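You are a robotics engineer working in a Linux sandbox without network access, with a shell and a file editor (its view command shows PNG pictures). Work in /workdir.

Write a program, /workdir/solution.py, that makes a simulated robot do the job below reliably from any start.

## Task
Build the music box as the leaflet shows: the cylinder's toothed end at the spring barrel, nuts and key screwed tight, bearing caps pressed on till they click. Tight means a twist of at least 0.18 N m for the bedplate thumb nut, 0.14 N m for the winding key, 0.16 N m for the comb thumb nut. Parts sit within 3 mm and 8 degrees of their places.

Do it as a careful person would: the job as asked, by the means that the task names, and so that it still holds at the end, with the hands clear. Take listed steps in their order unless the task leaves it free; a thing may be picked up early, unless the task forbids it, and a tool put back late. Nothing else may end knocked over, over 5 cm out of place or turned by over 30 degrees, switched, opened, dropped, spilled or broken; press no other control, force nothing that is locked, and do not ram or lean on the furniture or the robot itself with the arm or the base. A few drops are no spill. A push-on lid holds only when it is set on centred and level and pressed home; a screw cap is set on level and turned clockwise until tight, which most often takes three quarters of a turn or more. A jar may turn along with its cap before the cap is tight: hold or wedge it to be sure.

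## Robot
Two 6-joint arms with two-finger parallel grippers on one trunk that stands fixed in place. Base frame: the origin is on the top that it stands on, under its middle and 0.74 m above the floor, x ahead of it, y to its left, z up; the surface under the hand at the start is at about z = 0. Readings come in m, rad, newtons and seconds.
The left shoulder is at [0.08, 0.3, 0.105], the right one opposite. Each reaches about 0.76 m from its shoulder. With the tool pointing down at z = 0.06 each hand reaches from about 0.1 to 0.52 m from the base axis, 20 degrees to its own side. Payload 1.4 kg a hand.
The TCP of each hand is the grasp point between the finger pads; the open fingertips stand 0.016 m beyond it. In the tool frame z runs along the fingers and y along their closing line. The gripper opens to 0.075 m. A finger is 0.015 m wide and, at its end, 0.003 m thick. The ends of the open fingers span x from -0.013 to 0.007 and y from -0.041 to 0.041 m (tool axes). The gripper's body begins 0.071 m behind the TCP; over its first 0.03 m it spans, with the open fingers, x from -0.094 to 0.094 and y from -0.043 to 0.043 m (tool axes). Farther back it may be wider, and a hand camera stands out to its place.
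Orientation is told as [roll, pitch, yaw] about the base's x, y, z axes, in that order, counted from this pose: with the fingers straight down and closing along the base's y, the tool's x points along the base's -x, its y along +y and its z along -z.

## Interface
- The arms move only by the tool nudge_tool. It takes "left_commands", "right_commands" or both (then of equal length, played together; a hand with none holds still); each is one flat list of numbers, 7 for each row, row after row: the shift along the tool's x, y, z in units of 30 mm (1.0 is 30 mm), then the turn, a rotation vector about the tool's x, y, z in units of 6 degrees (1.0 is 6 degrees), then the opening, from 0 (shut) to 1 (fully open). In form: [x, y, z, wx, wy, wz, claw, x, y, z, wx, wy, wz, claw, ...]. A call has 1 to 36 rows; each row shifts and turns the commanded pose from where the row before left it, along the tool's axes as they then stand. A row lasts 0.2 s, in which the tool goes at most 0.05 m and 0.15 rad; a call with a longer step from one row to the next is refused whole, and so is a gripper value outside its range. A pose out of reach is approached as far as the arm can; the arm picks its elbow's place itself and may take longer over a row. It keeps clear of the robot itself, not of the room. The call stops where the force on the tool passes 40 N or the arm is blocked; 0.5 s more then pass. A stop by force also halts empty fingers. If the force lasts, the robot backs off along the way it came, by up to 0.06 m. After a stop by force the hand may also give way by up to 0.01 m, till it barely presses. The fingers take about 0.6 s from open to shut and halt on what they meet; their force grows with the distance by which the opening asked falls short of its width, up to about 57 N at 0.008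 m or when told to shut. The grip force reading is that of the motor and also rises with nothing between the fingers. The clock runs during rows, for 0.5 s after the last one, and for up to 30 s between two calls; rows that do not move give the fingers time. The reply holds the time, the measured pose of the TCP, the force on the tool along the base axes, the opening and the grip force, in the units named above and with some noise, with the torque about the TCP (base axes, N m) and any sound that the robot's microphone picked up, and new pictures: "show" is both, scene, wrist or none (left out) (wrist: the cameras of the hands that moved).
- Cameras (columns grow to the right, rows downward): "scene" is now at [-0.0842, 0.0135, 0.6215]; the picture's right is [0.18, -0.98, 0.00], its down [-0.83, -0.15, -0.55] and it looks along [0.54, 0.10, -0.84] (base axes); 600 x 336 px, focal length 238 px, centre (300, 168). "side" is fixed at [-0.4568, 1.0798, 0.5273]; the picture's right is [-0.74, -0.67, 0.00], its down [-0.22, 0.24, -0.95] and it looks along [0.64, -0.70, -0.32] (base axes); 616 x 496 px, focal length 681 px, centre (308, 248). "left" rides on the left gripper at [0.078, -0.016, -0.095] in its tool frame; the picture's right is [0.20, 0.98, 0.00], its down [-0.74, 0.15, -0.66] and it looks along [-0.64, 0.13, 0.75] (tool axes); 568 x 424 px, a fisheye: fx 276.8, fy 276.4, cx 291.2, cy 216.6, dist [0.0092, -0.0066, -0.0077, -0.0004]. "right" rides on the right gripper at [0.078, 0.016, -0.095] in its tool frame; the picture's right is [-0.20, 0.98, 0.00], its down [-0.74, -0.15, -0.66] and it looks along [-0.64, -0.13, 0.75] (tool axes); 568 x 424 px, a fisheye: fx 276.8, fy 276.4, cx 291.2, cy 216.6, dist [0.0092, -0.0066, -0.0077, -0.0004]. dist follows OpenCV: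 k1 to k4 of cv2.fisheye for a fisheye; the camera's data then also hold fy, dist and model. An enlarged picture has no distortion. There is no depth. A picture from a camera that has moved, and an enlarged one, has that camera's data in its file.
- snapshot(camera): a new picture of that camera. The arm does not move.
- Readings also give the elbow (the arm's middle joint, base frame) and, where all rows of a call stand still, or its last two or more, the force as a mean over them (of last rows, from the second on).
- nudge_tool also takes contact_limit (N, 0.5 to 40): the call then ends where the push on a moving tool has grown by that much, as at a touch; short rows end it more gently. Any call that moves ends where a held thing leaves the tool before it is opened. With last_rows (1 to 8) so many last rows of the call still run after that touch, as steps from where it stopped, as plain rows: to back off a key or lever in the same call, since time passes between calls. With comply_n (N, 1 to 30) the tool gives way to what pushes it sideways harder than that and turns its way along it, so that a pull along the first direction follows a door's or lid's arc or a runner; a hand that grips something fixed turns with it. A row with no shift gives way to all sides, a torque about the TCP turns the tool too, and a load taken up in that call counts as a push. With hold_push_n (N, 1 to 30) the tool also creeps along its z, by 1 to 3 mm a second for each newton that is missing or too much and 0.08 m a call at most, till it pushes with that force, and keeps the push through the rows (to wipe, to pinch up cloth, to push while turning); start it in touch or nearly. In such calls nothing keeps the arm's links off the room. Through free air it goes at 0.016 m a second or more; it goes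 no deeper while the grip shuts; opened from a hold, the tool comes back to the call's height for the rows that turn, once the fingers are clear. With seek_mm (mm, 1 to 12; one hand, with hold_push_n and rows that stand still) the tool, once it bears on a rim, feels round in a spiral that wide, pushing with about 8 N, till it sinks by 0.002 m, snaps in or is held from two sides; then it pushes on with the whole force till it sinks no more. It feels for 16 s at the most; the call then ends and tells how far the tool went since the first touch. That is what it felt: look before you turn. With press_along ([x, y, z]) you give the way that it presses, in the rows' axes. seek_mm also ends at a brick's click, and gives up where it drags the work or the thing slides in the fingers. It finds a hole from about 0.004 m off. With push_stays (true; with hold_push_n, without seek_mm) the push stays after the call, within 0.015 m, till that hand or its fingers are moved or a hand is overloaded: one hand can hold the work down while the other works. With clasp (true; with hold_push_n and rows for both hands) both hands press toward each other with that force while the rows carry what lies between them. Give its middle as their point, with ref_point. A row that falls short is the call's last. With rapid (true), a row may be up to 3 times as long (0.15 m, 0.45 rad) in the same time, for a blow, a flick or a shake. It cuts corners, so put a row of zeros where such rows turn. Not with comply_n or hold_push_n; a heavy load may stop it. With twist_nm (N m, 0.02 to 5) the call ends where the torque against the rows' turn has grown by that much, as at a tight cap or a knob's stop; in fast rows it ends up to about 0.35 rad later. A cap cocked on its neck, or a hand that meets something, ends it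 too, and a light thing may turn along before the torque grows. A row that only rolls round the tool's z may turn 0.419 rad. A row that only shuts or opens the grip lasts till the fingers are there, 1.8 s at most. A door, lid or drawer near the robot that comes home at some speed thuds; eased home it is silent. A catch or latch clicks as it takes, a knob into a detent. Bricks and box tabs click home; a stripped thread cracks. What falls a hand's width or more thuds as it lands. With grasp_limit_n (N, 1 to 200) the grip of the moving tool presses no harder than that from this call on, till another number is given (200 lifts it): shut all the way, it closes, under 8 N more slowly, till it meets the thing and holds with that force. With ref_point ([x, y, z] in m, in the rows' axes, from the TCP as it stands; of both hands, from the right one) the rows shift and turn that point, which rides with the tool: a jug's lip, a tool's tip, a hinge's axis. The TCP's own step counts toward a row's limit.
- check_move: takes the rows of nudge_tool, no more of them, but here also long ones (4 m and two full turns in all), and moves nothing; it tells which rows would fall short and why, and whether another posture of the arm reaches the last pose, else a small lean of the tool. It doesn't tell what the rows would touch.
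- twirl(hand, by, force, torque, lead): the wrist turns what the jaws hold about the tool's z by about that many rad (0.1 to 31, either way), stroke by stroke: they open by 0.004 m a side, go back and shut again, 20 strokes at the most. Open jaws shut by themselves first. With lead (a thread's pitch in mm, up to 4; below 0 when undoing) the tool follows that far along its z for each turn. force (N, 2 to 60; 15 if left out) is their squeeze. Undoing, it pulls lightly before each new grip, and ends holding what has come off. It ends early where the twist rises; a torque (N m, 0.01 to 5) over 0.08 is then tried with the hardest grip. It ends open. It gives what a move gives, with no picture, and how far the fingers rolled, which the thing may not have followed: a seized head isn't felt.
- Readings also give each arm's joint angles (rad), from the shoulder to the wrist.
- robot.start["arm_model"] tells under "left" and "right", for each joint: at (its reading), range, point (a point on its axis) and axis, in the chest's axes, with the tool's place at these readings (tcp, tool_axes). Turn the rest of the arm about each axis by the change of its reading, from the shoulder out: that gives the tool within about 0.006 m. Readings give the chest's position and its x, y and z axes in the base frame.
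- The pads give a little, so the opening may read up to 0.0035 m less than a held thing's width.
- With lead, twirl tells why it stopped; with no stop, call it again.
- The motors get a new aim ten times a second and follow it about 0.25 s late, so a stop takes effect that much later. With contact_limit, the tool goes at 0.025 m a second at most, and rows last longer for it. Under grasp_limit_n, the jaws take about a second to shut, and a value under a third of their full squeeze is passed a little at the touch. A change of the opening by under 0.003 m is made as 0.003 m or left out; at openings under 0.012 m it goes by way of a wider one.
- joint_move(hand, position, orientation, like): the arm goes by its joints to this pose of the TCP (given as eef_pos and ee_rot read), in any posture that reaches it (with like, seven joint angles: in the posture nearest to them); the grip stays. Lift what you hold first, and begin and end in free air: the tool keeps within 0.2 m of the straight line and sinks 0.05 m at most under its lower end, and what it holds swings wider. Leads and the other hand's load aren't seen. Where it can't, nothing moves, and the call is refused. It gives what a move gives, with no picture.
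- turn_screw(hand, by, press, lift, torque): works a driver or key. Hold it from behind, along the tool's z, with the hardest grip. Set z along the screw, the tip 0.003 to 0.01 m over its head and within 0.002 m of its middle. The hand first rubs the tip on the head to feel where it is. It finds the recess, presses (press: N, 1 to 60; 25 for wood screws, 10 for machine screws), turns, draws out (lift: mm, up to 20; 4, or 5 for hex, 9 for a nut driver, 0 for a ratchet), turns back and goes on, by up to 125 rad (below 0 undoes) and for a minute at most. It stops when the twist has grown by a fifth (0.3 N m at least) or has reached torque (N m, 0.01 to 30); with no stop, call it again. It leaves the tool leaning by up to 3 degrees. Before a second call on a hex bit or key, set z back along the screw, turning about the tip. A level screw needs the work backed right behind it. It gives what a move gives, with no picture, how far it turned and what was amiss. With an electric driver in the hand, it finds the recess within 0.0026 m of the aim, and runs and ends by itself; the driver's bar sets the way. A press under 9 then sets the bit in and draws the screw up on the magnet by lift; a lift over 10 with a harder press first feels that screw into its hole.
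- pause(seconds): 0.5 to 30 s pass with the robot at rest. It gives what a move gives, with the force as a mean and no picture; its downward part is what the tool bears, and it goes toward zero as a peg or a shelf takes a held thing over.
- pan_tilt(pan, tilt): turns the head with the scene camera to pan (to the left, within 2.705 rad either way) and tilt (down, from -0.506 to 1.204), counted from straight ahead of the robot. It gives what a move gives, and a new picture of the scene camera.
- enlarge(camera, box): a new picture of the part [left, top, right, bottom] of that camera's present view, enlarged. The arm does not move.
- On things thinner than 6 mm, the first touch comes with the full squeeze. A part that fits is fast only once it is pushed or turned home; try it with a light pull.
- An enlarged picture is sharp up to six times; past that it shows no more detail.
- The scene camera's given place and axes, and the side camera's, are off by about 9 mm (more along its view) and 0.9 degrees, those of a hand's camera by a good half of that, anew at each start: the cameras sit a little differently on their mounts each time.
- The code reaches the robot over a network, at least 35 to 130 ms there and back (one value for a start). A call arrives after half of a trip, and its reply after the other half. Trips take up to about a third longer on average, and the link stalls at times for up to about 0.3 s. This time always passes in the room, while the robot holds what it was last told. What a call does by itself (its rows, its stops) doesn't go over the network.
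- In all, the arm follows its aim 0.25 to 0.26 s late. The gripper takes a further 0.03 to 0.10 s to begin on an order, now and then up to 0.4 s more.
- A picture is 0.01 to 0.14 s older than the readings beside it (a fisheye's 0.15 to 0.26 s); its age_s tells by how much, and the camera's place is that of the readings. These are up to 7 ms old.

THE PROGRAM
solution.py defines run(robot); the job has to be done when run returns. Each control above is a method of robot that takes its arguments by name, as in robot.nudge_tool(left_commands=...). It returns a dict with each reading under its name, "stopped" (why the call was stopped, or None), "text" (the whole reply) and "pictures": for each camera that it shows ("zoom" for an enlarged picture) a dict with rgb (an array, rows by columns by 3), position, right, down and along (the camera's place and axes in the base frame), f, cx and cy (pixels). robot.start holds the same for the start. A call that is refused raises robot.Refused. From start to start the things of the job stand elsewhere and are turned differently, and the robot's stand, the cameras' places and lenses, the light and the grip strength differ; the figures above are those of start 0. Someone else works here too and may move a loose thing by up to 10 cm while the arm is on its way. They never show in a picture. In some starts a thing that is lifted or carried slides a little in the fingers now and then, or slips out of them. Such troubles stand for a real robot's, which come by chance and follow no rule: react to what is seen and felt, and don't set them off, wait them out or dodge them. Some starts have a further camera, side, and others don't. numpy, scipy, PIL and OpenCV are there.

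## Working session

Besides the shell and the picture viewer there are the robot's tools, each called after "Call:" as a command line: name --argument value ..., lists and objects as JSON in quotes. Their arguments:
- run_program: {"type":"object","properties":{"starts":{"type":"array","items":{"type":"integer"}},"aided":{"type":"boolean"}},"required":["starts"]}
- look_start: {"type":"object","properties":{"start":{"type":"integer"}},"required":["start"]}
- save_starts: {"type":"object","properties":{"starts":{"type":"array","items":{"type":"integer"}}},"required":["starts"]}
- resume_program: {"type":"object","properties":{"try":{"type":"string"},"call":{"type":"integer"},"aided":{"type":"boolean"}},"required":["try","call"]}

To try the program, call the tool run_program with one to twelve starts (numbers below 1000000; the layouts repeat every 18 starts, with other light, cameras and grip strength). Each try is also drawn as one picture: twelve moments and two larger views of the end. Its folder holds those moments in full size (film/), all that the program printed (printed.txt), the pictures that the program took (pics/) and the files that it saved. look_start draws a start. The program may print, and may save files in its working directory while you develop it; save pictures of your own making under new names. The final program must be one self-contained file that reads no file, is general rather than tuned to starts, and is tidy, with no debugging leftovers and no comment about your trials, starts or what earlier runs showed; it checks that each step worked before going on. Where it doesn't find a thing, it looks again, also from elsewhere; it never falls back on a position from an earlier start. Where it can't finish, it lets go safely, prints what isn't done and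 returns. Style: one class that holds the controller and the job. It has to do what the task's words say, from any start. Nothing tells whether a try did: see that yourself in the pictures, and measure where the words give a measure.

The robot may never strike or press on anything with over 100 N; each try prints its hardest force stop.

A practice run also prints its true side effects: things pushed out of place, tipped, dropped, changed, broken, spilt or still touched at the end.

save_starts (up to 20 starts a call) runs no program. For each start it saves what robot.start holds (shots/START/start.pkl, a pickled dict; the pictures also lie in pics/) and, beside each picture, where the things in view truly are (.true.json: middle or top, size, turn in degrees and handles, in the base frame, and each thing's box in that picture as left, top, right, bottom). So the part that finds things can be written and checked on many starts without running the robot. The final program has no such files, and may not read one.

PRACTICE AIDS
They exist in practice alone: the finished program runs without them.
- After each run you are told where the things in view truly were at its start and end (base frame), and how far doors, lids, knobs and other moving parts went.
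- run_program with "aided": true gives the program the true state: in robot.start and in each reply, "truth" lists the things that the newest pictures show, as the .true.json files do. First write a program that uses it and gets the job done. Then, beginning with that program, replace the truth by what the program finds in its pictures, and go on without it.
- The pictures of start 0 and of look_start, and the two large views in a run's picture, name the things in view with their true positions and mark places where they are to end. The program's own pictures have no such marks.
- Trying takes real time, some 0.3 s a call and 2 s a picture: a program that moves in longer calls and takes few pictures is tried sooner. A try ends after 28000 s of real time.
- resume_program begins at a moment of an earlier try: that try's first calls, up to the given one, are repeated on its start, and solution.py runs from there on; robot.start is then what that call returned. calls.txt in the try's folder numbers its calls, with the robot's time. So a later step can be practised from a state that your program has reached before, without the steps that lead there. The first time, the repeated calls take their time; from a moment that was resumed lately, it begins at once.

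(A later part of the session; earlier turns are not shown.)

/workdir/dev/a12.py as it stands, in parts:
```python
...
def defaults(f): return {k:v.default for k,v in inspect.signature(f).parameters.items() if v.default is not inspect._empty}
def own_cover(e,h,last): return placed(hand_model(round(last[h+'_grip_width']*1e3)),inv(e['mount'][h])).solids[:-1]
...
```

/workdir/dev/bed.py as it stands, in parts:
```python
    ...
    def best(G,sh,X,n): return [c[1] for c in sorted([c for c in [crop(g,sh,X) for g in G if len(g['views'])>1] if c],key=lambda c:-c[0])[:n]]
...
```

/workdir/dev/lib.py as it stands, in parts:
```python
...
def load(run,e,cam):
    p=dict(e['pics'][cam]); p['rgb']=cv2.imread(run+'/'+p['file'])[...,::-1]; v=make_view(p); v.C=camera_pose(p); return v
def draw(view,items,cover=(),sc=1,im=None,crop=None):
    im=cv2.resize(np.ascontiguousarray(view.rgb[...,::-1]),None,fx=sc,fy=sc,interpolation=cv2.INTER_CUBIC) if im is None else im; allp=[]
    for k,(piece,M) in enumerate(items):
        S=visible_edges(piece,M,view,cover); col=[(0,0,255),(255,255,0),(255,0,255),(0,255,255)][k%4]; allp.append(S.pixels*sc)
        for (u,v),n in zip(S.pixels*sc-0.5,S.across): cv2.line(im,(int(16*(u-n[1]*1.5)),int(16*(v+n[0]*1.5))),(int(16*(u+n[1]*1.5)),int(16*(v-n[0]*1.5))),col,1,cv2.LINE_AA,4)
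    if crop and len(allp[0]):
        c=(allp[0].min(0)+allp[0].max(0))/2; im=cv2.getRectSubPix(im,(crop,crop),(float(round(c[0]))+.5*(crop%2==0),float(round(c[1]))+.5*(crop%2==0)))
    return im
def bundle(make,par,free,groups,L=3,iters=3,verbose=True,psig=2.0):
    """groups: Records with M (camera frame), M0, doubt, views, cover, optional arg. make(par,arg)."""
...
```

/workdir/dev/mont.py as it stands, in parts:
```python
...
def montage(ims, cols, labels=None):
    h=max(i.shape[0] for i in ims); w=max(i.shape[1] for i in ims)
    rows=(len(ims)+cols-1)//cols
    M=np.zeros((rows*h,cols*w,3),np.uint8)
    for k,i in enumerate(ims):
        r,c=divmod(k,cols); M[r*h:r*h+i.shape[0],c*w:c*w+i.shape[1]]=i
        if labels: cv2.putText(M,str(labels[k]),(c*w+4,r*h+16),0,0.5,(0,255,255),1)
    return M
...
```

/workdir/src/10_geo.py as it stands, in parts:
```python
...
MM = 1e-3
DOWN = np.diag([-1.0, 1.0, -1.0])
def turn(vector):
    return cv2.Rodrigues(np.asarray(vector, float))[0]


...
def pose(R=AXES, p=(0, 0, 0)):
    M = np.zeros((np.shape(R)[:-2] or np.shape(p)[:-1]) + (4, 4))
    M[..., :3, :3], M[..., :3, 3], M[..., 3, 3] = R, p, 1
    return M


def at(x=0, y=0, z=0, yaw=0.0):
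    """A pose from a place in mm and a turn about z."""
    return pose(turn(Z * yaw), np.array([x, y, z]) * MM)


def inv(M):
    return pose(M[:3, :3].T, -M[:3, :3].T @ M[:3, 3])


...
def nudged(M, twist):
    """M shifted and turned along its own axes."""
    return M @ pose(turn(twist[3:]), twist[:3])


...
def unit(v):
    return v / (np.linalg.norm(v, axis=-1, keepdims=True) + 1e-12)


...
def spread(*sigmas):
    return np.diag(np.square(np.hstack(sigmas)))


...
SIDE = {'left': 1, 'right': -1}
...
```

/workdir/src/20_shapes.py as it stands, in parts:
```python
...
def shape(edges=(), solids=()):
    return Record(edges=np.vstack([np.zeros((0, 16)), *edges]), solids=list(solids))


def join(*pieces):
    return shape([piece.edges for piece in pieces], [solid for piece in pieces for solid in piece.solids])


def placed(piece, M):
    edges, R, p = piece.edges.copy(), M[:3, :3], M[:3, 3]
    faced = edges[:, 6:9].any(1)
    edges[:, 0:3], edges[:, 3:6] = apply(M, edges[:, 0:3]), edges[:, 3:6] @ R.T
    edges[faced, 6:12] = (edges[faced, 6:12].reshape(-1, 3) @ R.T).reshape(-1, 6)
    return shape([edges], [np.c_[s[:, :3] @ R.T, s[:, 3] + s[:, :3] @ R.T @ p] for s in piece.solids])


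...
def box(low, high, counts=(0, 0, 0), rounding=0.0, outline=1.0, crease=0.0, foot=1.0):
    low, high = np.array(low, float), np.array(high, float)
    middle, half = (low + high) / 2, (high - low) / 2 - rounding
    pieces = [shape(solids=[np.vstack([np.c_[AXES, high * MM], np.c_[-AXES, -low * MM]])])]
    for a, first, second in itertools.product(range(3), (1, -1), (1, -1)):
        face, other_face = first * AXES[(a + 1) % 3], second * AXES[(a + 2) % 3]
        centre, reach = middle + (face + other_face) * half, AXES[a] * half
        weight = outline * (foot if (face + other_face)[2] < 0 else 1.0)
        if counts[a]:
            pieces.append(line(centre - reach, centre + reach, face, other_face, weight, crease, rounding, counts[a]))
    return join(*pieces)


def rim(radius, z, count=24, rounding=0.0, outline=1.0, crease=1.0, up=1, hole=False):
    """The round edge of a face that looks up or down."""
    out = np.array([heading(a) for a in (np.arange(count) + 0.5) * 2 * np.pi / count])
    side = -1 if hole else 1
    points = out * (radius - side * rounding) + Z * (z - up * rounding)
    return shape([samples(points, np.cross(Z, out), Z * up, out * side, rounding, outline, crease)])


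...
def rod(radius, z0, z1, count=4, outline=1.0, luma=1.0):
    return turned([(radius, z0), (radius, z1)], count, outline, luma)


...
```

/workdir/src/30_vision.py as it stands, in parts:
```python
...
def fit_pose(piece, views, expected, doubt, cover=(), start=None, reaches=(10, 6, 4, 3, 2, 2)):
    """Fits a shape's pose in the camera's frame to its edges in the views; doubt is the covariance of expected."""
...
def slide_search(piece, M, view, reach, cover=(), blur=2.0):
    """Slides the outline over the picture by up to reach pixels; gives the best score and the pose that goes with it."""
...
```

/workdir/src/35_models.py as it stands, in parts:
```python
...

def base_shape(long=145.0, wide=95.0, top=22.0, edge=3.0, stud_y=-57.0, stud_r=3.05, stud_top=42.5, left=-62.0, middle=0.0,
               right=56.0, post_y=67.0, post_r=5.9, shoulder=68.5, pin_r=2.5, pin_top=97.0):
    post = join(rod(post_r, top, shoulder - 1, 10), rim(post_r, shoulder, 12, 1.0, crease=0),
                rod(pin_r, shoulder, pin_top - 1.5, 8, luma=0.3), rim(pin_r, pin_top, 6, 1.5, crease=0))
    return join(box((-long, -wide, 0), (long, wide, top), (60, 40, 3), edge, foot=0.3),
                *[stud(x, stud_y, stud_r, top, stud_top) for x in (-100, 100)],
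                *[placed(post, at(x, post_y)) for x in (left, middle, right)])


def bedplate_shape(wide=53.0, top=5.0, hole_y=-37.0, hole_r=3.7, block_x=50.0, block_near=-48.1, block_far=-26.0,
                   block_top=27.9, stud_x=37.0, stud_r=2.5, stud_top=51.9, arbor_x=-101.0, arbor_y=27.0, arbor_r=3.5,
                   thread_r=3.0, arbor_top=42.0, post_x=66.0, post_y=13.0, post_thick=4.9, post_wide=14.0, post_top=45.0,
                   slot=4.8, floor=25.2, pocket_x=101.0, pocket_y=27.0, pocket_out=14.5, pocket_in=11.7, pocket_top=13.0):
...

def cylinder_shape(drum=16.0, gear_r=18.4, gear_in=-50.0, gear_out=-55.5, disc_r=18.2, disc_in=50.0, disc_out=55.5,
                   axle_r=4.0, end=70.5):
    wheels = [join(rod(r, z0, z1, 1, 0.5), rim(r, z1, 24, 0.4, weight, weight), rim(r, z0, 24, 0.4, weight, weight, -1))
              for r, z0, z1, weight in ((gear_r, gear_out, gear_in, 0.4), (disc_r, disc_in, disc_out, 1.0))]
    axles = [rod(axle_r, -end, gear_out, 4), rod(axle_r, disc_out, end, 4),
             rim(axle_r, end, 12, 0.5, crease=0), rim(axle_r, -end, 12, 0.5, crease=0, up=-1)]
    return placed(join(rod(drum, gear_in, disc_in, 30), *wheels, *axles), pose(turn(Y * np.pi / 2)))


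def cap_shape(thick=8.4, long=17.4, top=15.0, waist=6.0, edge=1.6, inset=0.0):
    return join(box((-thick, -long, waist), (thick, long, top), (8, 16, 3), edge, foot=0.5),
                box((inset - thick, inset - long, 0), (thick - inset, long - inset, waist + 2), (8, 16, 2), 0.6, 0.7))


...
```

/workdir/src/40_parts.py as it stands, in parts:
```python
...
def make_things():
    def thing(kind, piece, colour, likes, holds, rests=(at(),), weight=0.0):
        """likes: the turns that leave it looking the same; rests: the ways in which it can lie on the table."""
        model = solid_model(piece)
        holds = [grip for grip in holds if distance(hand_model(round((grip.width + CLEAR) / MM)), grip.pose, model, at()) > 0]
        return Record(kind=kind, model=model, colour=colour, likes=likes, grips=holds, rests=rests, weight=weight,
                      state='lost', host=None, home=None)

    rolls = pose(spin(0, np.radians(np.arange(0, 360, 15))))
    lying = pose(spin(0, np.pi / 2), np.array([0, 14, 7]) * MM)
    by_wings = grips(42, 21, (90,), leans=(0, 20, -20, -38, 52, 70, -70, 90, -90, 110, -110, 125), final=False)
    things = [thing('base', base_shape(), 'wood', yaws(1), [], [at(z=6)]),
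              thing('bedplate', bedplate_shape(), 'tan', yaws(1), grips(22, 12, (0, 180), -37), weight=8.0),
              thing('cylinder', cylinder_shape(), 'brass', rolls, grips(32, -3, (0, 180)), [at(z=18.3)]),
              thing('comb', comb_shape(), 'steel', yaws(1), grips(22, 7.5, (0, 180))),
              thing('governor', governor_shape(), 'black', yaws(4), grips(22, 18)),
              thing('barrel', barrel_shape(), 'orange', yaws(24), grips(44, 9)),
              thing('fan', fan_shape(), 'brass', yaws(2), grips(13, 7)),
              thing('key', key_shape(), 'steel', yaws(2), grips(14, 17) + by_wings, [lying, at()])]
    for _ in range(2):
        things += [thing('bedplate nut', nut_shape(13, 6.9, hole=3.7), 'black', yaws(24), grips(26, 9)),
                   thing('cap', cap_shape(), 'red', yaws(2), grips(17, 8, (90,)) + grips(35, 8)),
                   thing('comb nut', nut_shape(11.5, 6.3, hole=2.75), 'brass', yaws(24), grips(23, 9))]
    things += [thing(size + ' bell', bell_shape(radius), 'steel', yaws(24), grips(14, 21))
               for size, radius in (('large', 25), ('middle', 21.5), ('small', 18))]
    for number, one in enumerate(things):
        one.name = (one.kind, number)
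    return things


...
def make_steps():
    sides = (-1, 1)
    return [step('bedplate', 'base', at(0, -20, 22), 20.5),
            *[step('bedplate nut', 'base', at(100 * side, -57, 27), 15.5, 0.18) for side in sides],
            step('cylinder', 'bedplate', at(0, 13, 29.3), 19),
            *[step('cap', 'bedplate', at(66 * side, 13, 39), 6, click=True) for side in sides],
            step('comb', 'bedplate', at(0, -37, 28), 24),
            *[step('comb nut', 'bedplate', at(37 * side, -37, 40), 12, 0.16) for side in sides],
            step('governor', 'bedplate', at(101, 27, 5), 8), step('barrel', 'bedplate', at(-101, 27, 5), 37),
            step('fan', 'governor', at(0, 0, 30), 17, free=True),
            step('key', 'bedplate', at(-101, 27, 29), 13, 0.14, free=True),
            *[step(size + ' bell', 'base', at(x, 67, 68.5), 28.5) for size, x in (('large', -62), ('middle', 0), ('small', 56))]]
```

```bash
cd /workdir && cat dev/a12.py && cat runs/020*/trace.txt && cd dev && python3 - <<'E'
import pickle
log=pickle.load(open('/workdir/runs/012_start13/log.pkl','rb'))
print([(e['n'],list(e['pics'])) for e in log if e['tag']=='cylinder' and e['pics']])
E
S=760 C=2 python3 show.py 020 222 -r && cp m1.png m2.png && S=760 C=2 python3 show.py 020 222 && python3 -c "
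import cv2,numpy as np
cv2.imwrite('m1.png',np.hstack([cv2.imread('m2.png')[:,:760],cv2.imread('m1.png')[:,:760]]))"
```

```text
from lib import *; import inspect
def defaults(f): return {k:v.default for k,v in inspect.signature(f).parameters.items() if v.default is not inspect._empty}
def own_cover(e,h,last): return placed(hand_model(round(last[h+'_grip_width']*1e3)),inv(e['mount'][h])).solids[:-1]
def groups(run,name,tags=None):
    log=pickle.load(open(run+'/log.pkl','rb')); G=[]
    for i,e in enumerate(log):
        if 'left_eef_pos' in e: last,le=e,e
        for h,n,M,q in e.get('fits',[]):
            if n==name and h in SIDE and h in le['pics']:
                views=[load(run,le,h)]+([load(run,e,'zoom')] if 'zoom' in e['pics'] else [])
                G.append(Record(M=M,M0=M,doubt=spread([.02]*3,[.1]*3),views=views,cover=own_cover(le,h,le),e=le,h=h,run=run))
    return G
if __name__=='__main__':
    G=groups('runs/012_start13','base'); par=defaults(base_shape)
    for L in (8,5,3): par=bundle(lambda d,a:base_shape(**d),par,list(par),G,L,2,L<4)
    B=groups('runs/012_start13','bedplate')
    for run,o in pickle.load(open('dev/calib2.pkl','rb')).items():
        log=pickle.load(open(run+'/log.pkl','rb')); es=[(i,e) for i,e in enumerate(log) if e['tag']=='bed' and 'left' in e['pics']]
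        for (i,e),g in list(zip(es,o[0]))[24:]:
            M=g['B']@at(z=-5); B.append(Record(M=M,M0=M,doubt=spread([.02]*3,[.1]*3),views=[load(run,e,'left'),load(run,log[i+1],'zoom')],cover=placed(hand_model(75),inv(o[1])).solids[:-1]))
    bp=defaults(bedplate_shape)
    for L in (10,6,3): bp=bundle(lambda d,a:bedplate_shape(**d),bp,[k for k in bp if k!='top'],B,L,2,L<4)
    pickle.dump((par,bp,[(g.h,g.e,g.M,'base') for g in G]+[(g.h,g.e,g.M,'bedplate') for g in B[:5]]),open('dev/fit12.pkl','wb'))
[219] plan cylinder#2 0.0s right lean 18 -> [0.39 0.08 0.06];
[222]   MISS right cylinder#2 share 0.48 n 118
[222] took False 0.048 [-0.4 -0.6  2.1]
[(37, ['right']), (38, ['zoom']), (39, ['right']), (40, ['zoom']), (41, ['right']), (42, ['zoom'])]
```

View /workdir/dev/m1.png

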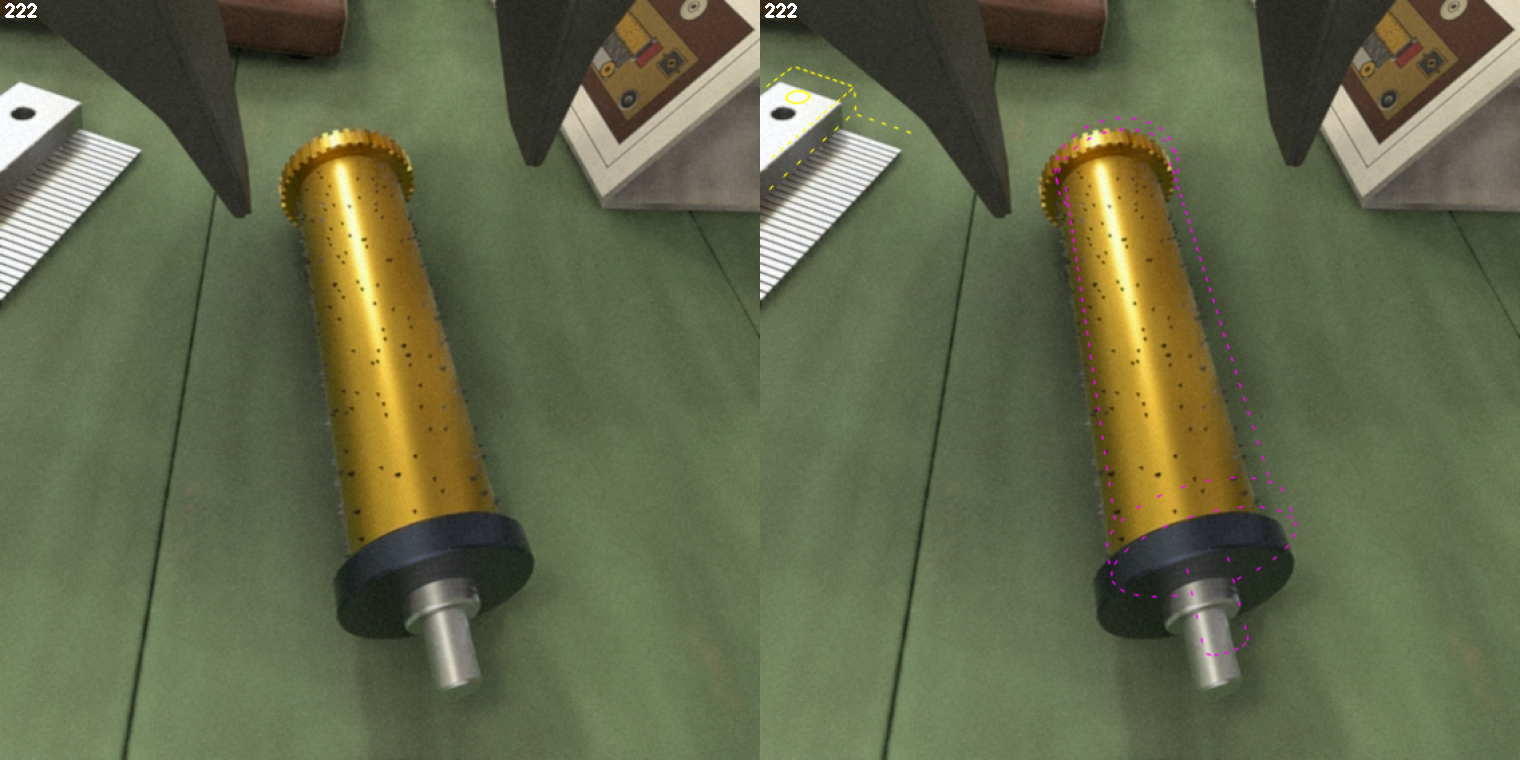

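```bash
cd /workdir && python3 - <<'E'
import re
s=open('src/35_models.py').read()
a=s.index('def cylinder_shape'); b=s.index('def cap_shape')
s=s[:a]+'''def cylinder_shape(drum=15.0, gear_r=18.4, gear_in=-50.0, gear_out=-55.5, disc_r=18.3, disc_in=50.0, disc_out=55.5,
                   collar_r=6.0, collar=60.0, axle_r=4.0, end=70.5):
    wheels = [join(rod(r, z0, z1, 1, 0.5), rim(r, z1, 24, 0.4, weight, weight), rim(r, z0, 24, 0.4, weight, weight, -1))
              for r, z0, z1, weight in ((gear_r, gear_out, gear_in, 0.4), (disc_r, disc_in, disc_out, 1.0))]
    axle = join(rod(collar_r, disc_out, collar, 2), rim(collar_r, collar, 12, 0.3, crease=0.3), rod(axle_r, collar, end, 4),
                rim(axle_r, end, 12, 0.5, crease=0))
    return placed(join(rod(drum, gear_in, disc_in, 30, 0.6), *wheels, axle, placed(axle, pose(DOWN))), pose(turn(Y * np.pi / 2)))


'''+s[b:]
open('src/35_models.py','w').write(s)
E
cat > dev/a18.py <<'E'
from a12 import *
def groups2(run,calls,name,shape0):
    run=sorted(glob.glob('/workdir/runs/%s*'%run))[0]; log={e['n']:e for e in pickle.load(open(run+'/log.pkl','rb'))}; G=[]
    for n in calls:
        e,le=log[n],log[n-1]; h=list(le['pics'])[0]; z=load(run,e,'zoom')
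        M0=inv(e['cam'][h])@[v for k,v in e['things'].items() if k==name or k[0]==name][0][1]; cov=own_cover(le,h,[log[j] for j in sorted(log) if j<n and 'left_eef_pos' in log[j]][-1])
        d=spread([.01]*3,[.03]*3); best=max((slide_search(shape0,nudged(M0,np.r_[unit(inv(M0)[:3,3])*k,0,0,0]),z,110,cov,3.0) for k in (-.016,-.012,-.008,-.004,0,.004,.008,.012,.016)),key=lambda s:s[0])
        M1=pose(M0[:3,:3],best[1][:3,3]); f=fit_pose(shape0,[z],M1,d,cov,reaches=(14,10,8,6,4))
        G.append(Record(M=f.pose,M0=M1,doubt=d,views=[z],cover=cov,C=e['cam'][h]))
    return G
if __name__=='__main__':
    f=cylinder_shape; par=defaults(f); G=groups2('012',(38,40,42),'cylinder',f())+groups2('020',(222,),'cylinder',f())
    for L in (12,8,5,3): par=bundle(lambda d,a:f(**d),par,[k for k in par if k not in ('end',)],G,L,2,L<4)
    print('share',np.array([g.share for g in G]),'z',np.array([(g.C@g.M)[2,3] for g in G])*1e3)
    cv2.imwrite('/workdir/dev/m1.png',montage([draw(g.views[0],[(f(**par),g.M)],g.cover,1.3) for g in G],2))
E
cd dev && python3 a18.py
```

```text
mad 0.29 drum=14.95(0.06) gear_r=19.62(0.19) gear_in=-50.01(0.31) gear_out=-56.25(0.26) disc_r=18.58(0.15) disc_in=49.95(0.19) disc_out=56.07(0.17) collar_r=7.11(0.13) collar=59.49(0.19) axle_r=4.05(0.09)
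share [0.8  0.85 0.84 0.85] z [ 9.17 10.09 10.46 16.3 ]
```

View /workdir/dev/m1.png

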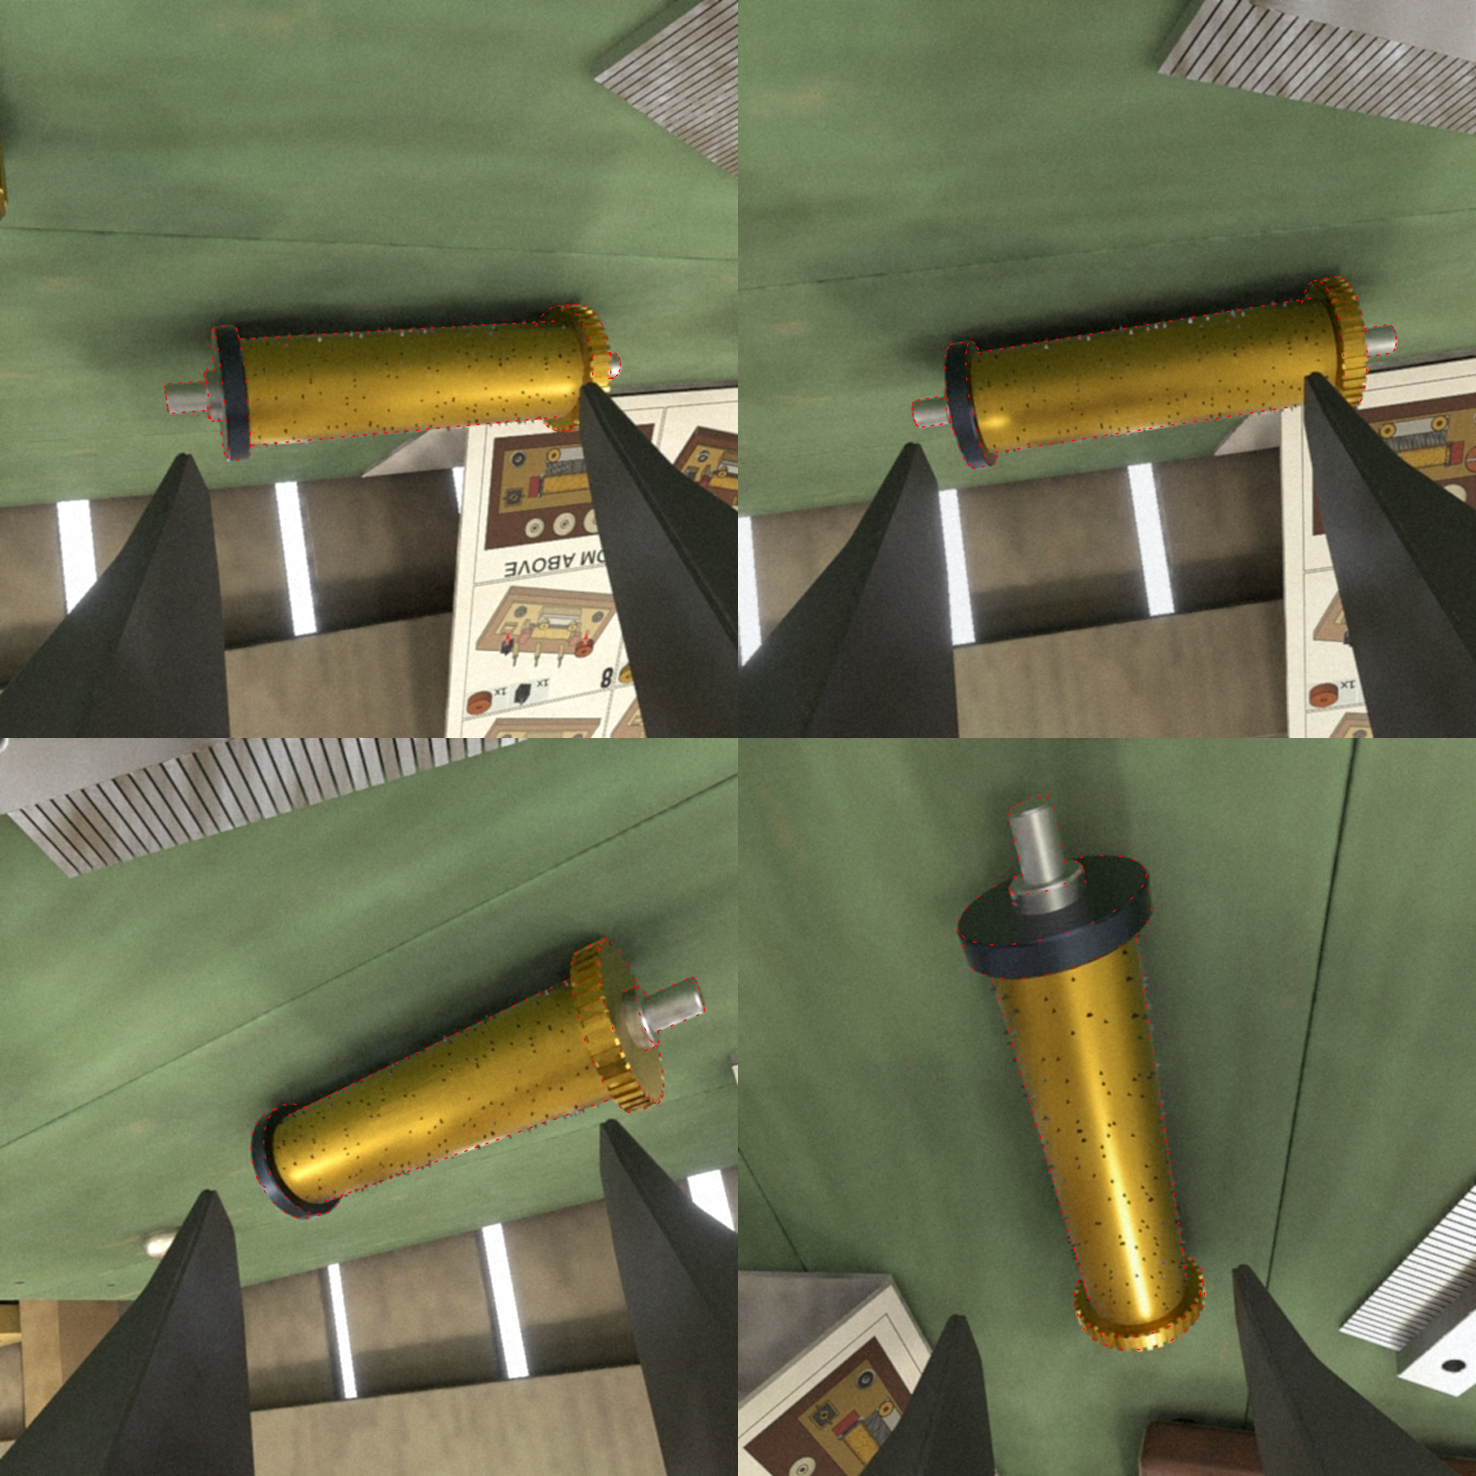

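```bash
cd /workdir && sed -i 's/def cylinder_shape(drum=15.0, gear_r=18.4, gear_in=-50.0, gear_out=-55.5, disc_r=18.3, disc_in=50.0, disc_out=55.5,/def cylinder_shape(drum=15.0, gear_r=19.5, gear_in=-50.0, gear_out=-56.0, disc_r=18.5, disc_in=50.0, disc_out=56.0,/; s/collar_r=6.0, collar=60.0, axle_r=4.0, end=70.5/collar_r=7.0, collar=59.5, axle_r=4.0, end=70.4/' src/35_models.py && sed -i "s/grips(32, -3, (0, 180)), \[at(z=18.3)\]/grips(30, -3, (0, 180)), [at(z=18.4)]/" src/40_parts.py && cat > dev/a19.py <<'E'
from a12 import *
def G_of(run,name):
    run=sorted(glob.glob('/workdir/runs/%s*'%run))[0]
    log=pickle.load(open(run+'/log.pkl','rb')); G=[]; le=last=None; T={t.name:t for t in make_things()}
    for i,e in enumerate(log):
        if 'left_eef_pos' in e: last=e
        if e['pics'] and 'zoom' not in e['pics']: le=e
        for h,n,M,q in e.get('fits',[]):
            if n and n[0]==name and h in SIDE and le and h in le['pics'] and last:
                views=[load(run,le,h)]+([load(run,e,'zoom')] if 'zoom' in e['pics'] else [])
                cov=own_cover(le,h,last)
                st={k[0]:v[0] for k,v in e['things'].items()}
                G.append(Record(M=M,M0=M,doubt=spread([.02]*3,[.1]*3),views=views,cover=cov,e=e,h=h,run=run,st=st,T=T))
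    return G
if __name__=='__main__':
    G=[]
    for r in ('014','015','016','017','018','019'):
        try: gs=G_of(r,'base')
        except Exception as ex: print(r,ex); continue
        for g in gs:
            g.arg=g.st['bedplate']=='fitted'
            g.cover=g.cover+[s for k,(st,M) in g.e['things'].items() if k[0]!='base' and not(g.arg and k[0]=='bedplate') for s in placed(g.T[k].model,inv(g.e['cam'][g.h])@M).solids if np.linalg.norm(M[:3,3]-g.e['things'][('base',0)][1][:3,3])<0.25]
        print(r,len(gs),sum(g.arg for g in gs)); G+=gs[:14]
    par=dict(defaults(base_shape),bx=0.0,by=-20.0,lift=0.0); bp=bedplate_shape()
    def make(d,a):
        d=dict(d); bx,by,lift=d.pop('bx'),d.pop('by'),d.pop('lift')
        return join(base_shape(**d),placed(bp,at(bx,by,d['top']+lift))) if a else base_shape(**d)
    for L in (6,4,3,2): par=bundle(make,par,[k for k in par if k!='lift'],G,L,2,L<4)
    par=bundle(make,par,list(par),G,2,3)
    print(np.array([(g.e['cam'][g.h]@g.M)[2,3]*1e3 for g in G]))
    sel=[g for g in G if g.arg][::6][:4]+G[1:3]
    cv2.imwrite('/workdir/dev/m1.png',montage([cv2.resize(draw(g.views[0],[(make(par,g.arg),g.M)],g.cover,2)[::-1,::-1],None,fx=.7,fy=.7,interpolation=cv2.INTER_AREA) for g in sel],2))
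E
cd dev && time python3 a19.py
```

```text
014 12 0
015 4 1
016 4 4
017 0 0
018 0 0
019 0 0
mad 0.20 long=143.94(0.38) wide=94.45(0.75) top=22.66(0.76) edge=2.87(1.15) stud_y=-57.13(0.72) stud_r=3.11(0.05) stud_top=42.56(0.75) left=-61.89(0.16) middle=-0.01(0.14) right=55.91(0.16) post_y=66.53(0.72) post_r=5.74(0.03) shoulder=68.89(0.73) pin_r=2.43(0.05) pin_top=97.56(0.74) bx=0.53(0.16) by=-20.04(0.72)
mad 0.19 long=143.99(0.38) wide=94.22(0.75) top=22.70(0.76) edge=3.13(1.15) stud_y=-56.86(0.72) stud_r=3.11(0.05) stud_top=42.69(0.74) left=-61.86(0.15) middle=0.00(0.13) right=55.92(0.16) post_y=66.76(0.72) post_r=5.74(0.03) shoulder=68.98(0.72) pin_r=2.43(0.05) pin_top=97.60(0.73) bx=0.56(0.15) by=-19.77(0.72)
mad 0.20 long=144.08(0.39) wide=94.23(0.85) top=22.42(1.13) edge=3.39(1.30) stud_y=-56.83(0.82) stud_r=3.11(0.05) stud_top=42.91(0.77) left=-61.86(0.16) middle=-0.00(0.14) right=55.91(0.17) post_y=66.80(0.82) post_r=5.74(0.03) shoulder=69.10(0.76) pin_r=2.43(0.05) pin_top=97.70(0.77) bx=0.55(0.16) by=-19.72(0.82) lift=0.38(0.95)
[6.41 5.93 4.82 5.21 4.4  5.03 5.2  5.14 4.63 4.75 4.65 5.07 6.51 7.75 6.59 7.2  6.38 6.83 6.62 6.84]
real	0m4.902s
user	0m5.039s
sys	0m0.104s
```

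View /workdir/dev/m1.png

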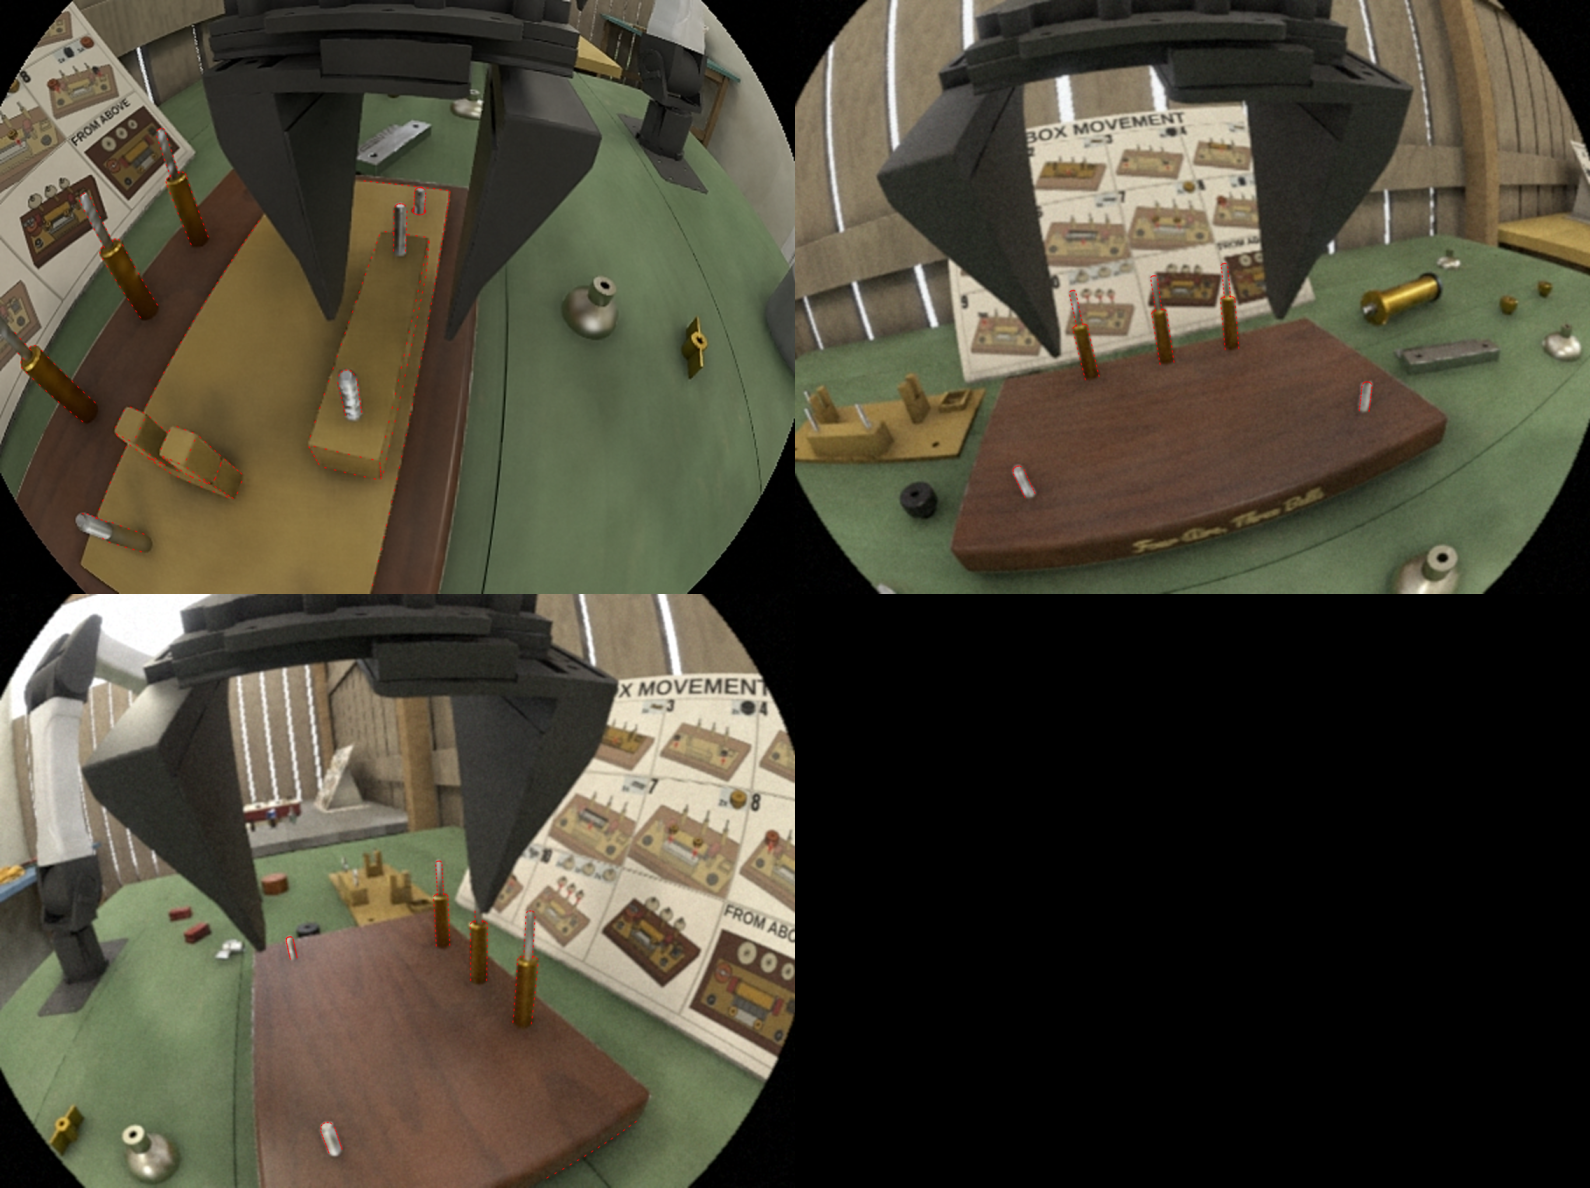

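```bash
cd /workdir && python3 - <<'E'
s=open('src/20_shapes.py').read()
s=s.replace("""    pieces = [shape(solids=[np.vstack([np.c_[AXES, high * MM], np.c_[-AXES, -low * MM]])])]
""","""    pieces = [shape(solids=[np.c_[np.vstack([AXES, -AXES]), (np.r_[high, -low] - 0.3 * rounding) * MM]])]
""")
open('src/20_shapes.py','w').write(s)
E
cd dev && time python3 a19.py
```

```text
014 12 0
015 4 1
016 4 4
017 0 0
018 0 0
019 0 0
mad 0.18 long=144.29(0.19) wide=94.23(0.17) top=22.75(0.38) edge=3.94(0.39) stud_y=-56.92(0.12) stud_r=3.10(0.04) stud_top=42.09(0.40) left=-61.89(0.10) middle=0.08(0.08) right=56.04(0.10) post_y=66.91(0.17) post_r=5.75(0.03) shoulder=68.80(0.39) pin_r=2.43(0.05) pin_top=97.45(0.41) bx=0.59(0.10) by=-19.73(0.10)
mad 0.17 long=144.26(0.19) wide=94.23(0.17) top=22.78(0.38) edge=3.94(0.39) stud_y=-56.91(0.12) stud_r=3.10(0.04) stud_top=42.22(0.39) left=-61.87(0.10) middle=0.09(0.08) right=56.04(0.10) post_y=66.88(0.17) post_r=5.75(0.03) shoulder=68.87(0.39) pin_r=2.43(0.05) pin_top=97.48(0.41) bx=0.61(0.10) by=-19.73(0.10)
mad 0.17 long=144.28(0.19) wide=94.23(0.18) top=23.00(0.65) edge=4.20(0.74) stud_y=-56.88(0.13) stud_r=3.10(0.04) stud_top=42.36(0.47) left=-61.86(0.10) middle=0.09(0.08) right=56.04(0.10) post_y=66.88(0.16) post_r=5.75(0.03) shoulder=68.96(0.45) pin_r=2.43(0.05) pin_top=97.55(0.46) bx=0.62(0.10) by=-19.71(0.10) lift=-0.16(0.35)
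[6.66 6.9  5.05 5.23 5.15 6.08 5.47 5.4  6.09 5.56 6.05 4.96 5.98 7.05 5.76 7.14 6.55 6.87 6.79 6.94]
real	0m4.963s
user	0m5.102s
sys	0m0.104s
```

```bash
cd /workdir && python3 - <<'E'
s=open('src/35_models.py').read()
s=s.replace("""def base_shape(long=145.0, wide=95.0, top=22.0, edge=3.0, stud_y=-57.0, stud_r=3.05, stud_top=42.5, left=-62.0, middle=0.0,
               right=56.0, post_y=67.0, post_r=5.9, shoulder=68.5, pin_r=2.5, pin_top=97.0):""","""def base_shape(long=144.2, wide=94.2, top=23.0, edge=4.0, stud_y=-57.0, stud_r=3.1, stud_top=42.3, left=-62.0, middle=0.0,
               right=56.0, post_y=67.0, post_r=5.75, shoulder=69.0, pin_r=2.45, pin_top=97.5):""")
open('src/35_models.py','w').write(s)
s=open('src/40_parts.py').read()
s=s.replace("at(0, -20, 22), 20.5)","at(0, -20, 23), 19.3)").replace("-57, 27), 15.5,","-57, 28), 14.3,").replace("67, 68.5), 28.5","67, 69), 28.5")
open('src/40_parts.py','w').write(s)
E
sed -i "s#^from a12 import \*#from a12 import *\nos.chdir('/workdir')#" dev/a13.py; cd dev && python3 a13.py 'left cap' key governor fan comb && python3 -c "
import cv2
m=cv2.imread('/workdir/dev/m1.png'); print(m.shape)"
```

```text
left cap 3 mad 0.09 thick=8.70(0.12) long=17.98(0.21) waist=5.27(0.53) edge=2.07(0.43) inset=-0.28(0.09)
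   share [0.93 0.95 0.91] z [-6.11 -6.99 -6.44]
key 3 mad 0.41 hub=7.11(0.11) neck_top=23.12(0.18) hole=0.01(0.49) root=6.99(0.14) thick=3.67(1.03) under=13.55(0.16) edge=3.15(1.45)
   share [0.73 0.78 0.6 ] z [-5.4   2.78 -9.6 ]
governor 4 mad 0.42 top=29.71(0.19) pin=2.05(0.05)
   share [0.73 0.85 0.9  0.79] z [-7.12 -7.29 -7.04 -7.25]
fan 6 mad 0.34 hub=6.64(0.07) hole=2.39(0.06) thick=1.16(0.09) tall=6.66(0.10) level=7.37(0.09)
   share [0.86 0.84 0.91 0.6  0.71 0.69] z [-6.24 -8.58 -6.11 -6.12 -6.38 -5.1 ]
comb 6 mad 0.20 long=50.09(0.13) far=10.99(0.13) top=11.37(0.32) hole=3.09(0.05) teeth_x=48.54(0.71) tips=32.87(0.46) teeth_top=1.64(0.48)
   share [0.92 0.97 0.9  0.95 0.32 0.36] z [-6.79 -6.27 -7.35 -8.27 18.51 28.12]
(600, 1800, 3)
```

View /workdir/dev/m1.png

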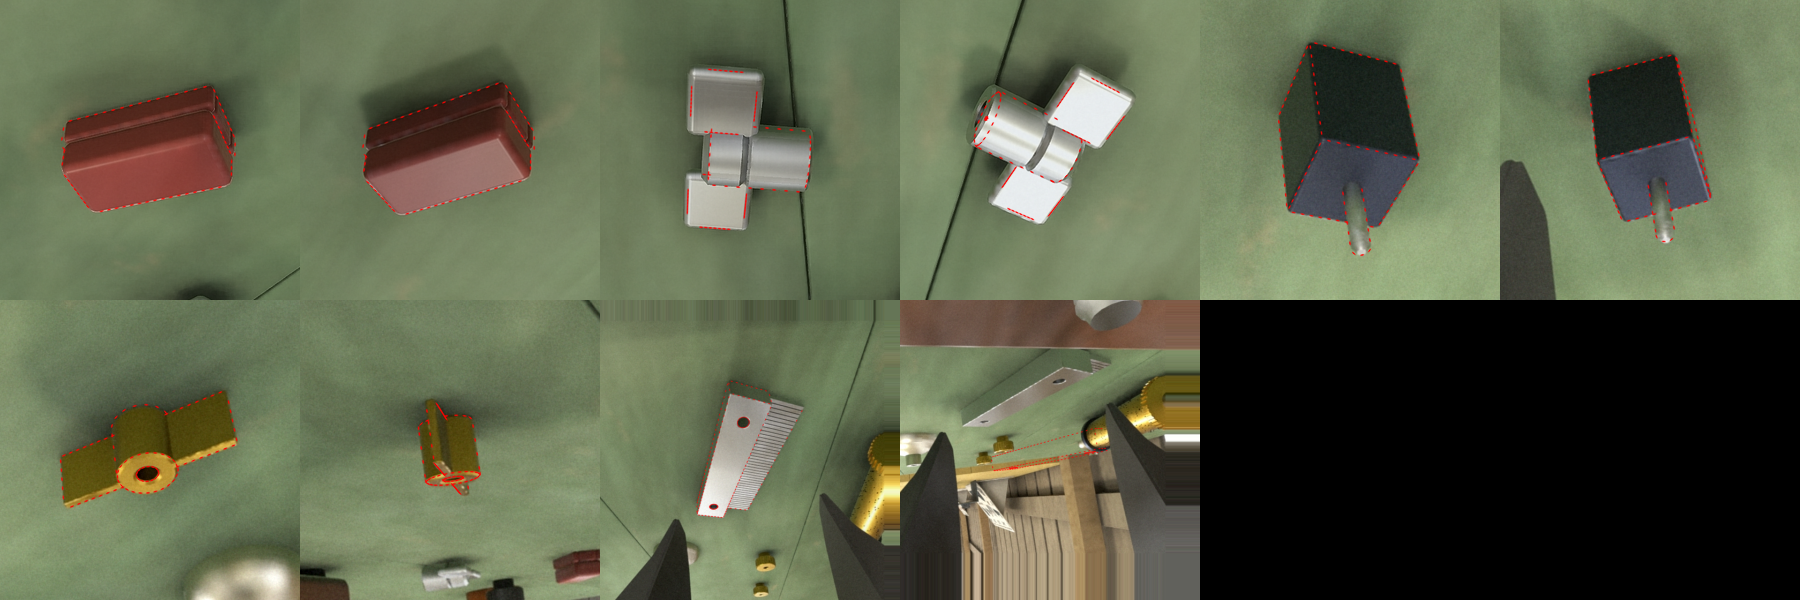

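```bash
cd /workdir && python3 - <<'E'
import json,glob,collections
S=collections.defaultdict(set)
for f in glob.glob('shots/*/pics/000_scene.true.json'):
    for t in json.load(open(f))['things']: S[t['name']].add((tuple(t['size']),round(t['centre'][2],3),t.get('tilt')))
for k,v in S.items(): print(k,sorted(v)[:4])
E
cat > dev/a20.py <<'E'
from a18 import *
def key2(hub=7.0, neck=16.0, waist=17.3, crown=6.6, neck_top=23.0, hole=3.3, root=6.0, span=22.0, thick=2.5, under=12.0, top=28.0, edge=1.6):
    wing = box((root, -thick, under), (span, thick, top), (8, 0, 7), edge)
    return join(rod(hub, 0, neck, 8), rim(hub, 0, 20, 1.0, crease=0.3, up=-1), rim(hole, 0, 14, up=-1, hole=True), rim(hub, neck, 16, 0.4, 0.5, 0.3),
                rod(crown,waist,neck_top,2,0.5), rim(crown, neck_top, 16, 0.8, 0.7, 0), wing, placed(wing, at(yaw=np.pi)))
log=pickle.load(open('/workdir/runs/012_start13/log.pkl','rb')); ns=[e['n'] for e in log if e['tag']=='key' and 'zoom' in e['pics'] and e['n']<=186]
G=groups2('012',ns,'key',key2()); par=defaults(key2)
for L in (8,5,4,3): par=bundle(lambda d,a:key2(**d),par,[k for k in par if k not in ('hub','waist','edge','hole')],G,L,2,L<4,psig=1.0)
print('share',np.array([g.share for g in G]),'z',np.array([(g.C@g.M)[2,3] for g in G])*1e3)
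cv2.imwrite('/workdir/dev/m1.png',montage([draw(g.views[0],[(key2(**par),g.M)],g.cover,2.2,crop=500) for g in G],3))
E
cd dev; python3 a20.py
```

```text
bedplate [((0.252, 0.106, 0.052), 0.026, 0)]
spring barrel [((0.044, 0.044, 0.024), 0.012, 0)]
pinned cylinder [((0.141, 0.037, 0.037), 0.018, 0)]
steel comb [((0.1, 0.044, 0.012), 0.006, 0)]
governor [((0.022, 0.022, 0.047), 0.024, 0)]
governor fan [((0.04, 0.013, 0.014), 0.007, 0)]
large bell [((0.05, 0.05, 0.026), 0.013, 0)]
middle bell [((0.043, 0.043, 0.026), 0.013, 0)]
small bell [((0.036, 0.036, 0.026), 0.013, 0)]
bedplate thumb nut [((0.026, 0.026, 0.018), 0.009, 0)]
winding key [((0.042, 0.014, 0.028), 0.007, 90)]
bearing cap [((0.017, 0.035, 0.015), 0.008, 0)]
comb thumb nut [((0.023, 0.023, 0.018), 0.009, 0)]
mad 0.41 neck=15.22(0.24) crown=7.08(0.30) neck_top=22.67(0.30) root=5.68(0.25) span=21.70(0.27) thick=1.46(0.33) under=12.32(0.21) top=27.72(0.33)
share [0.71 0.68 0.62] z [-0.7  -2.25 -7.09]
```

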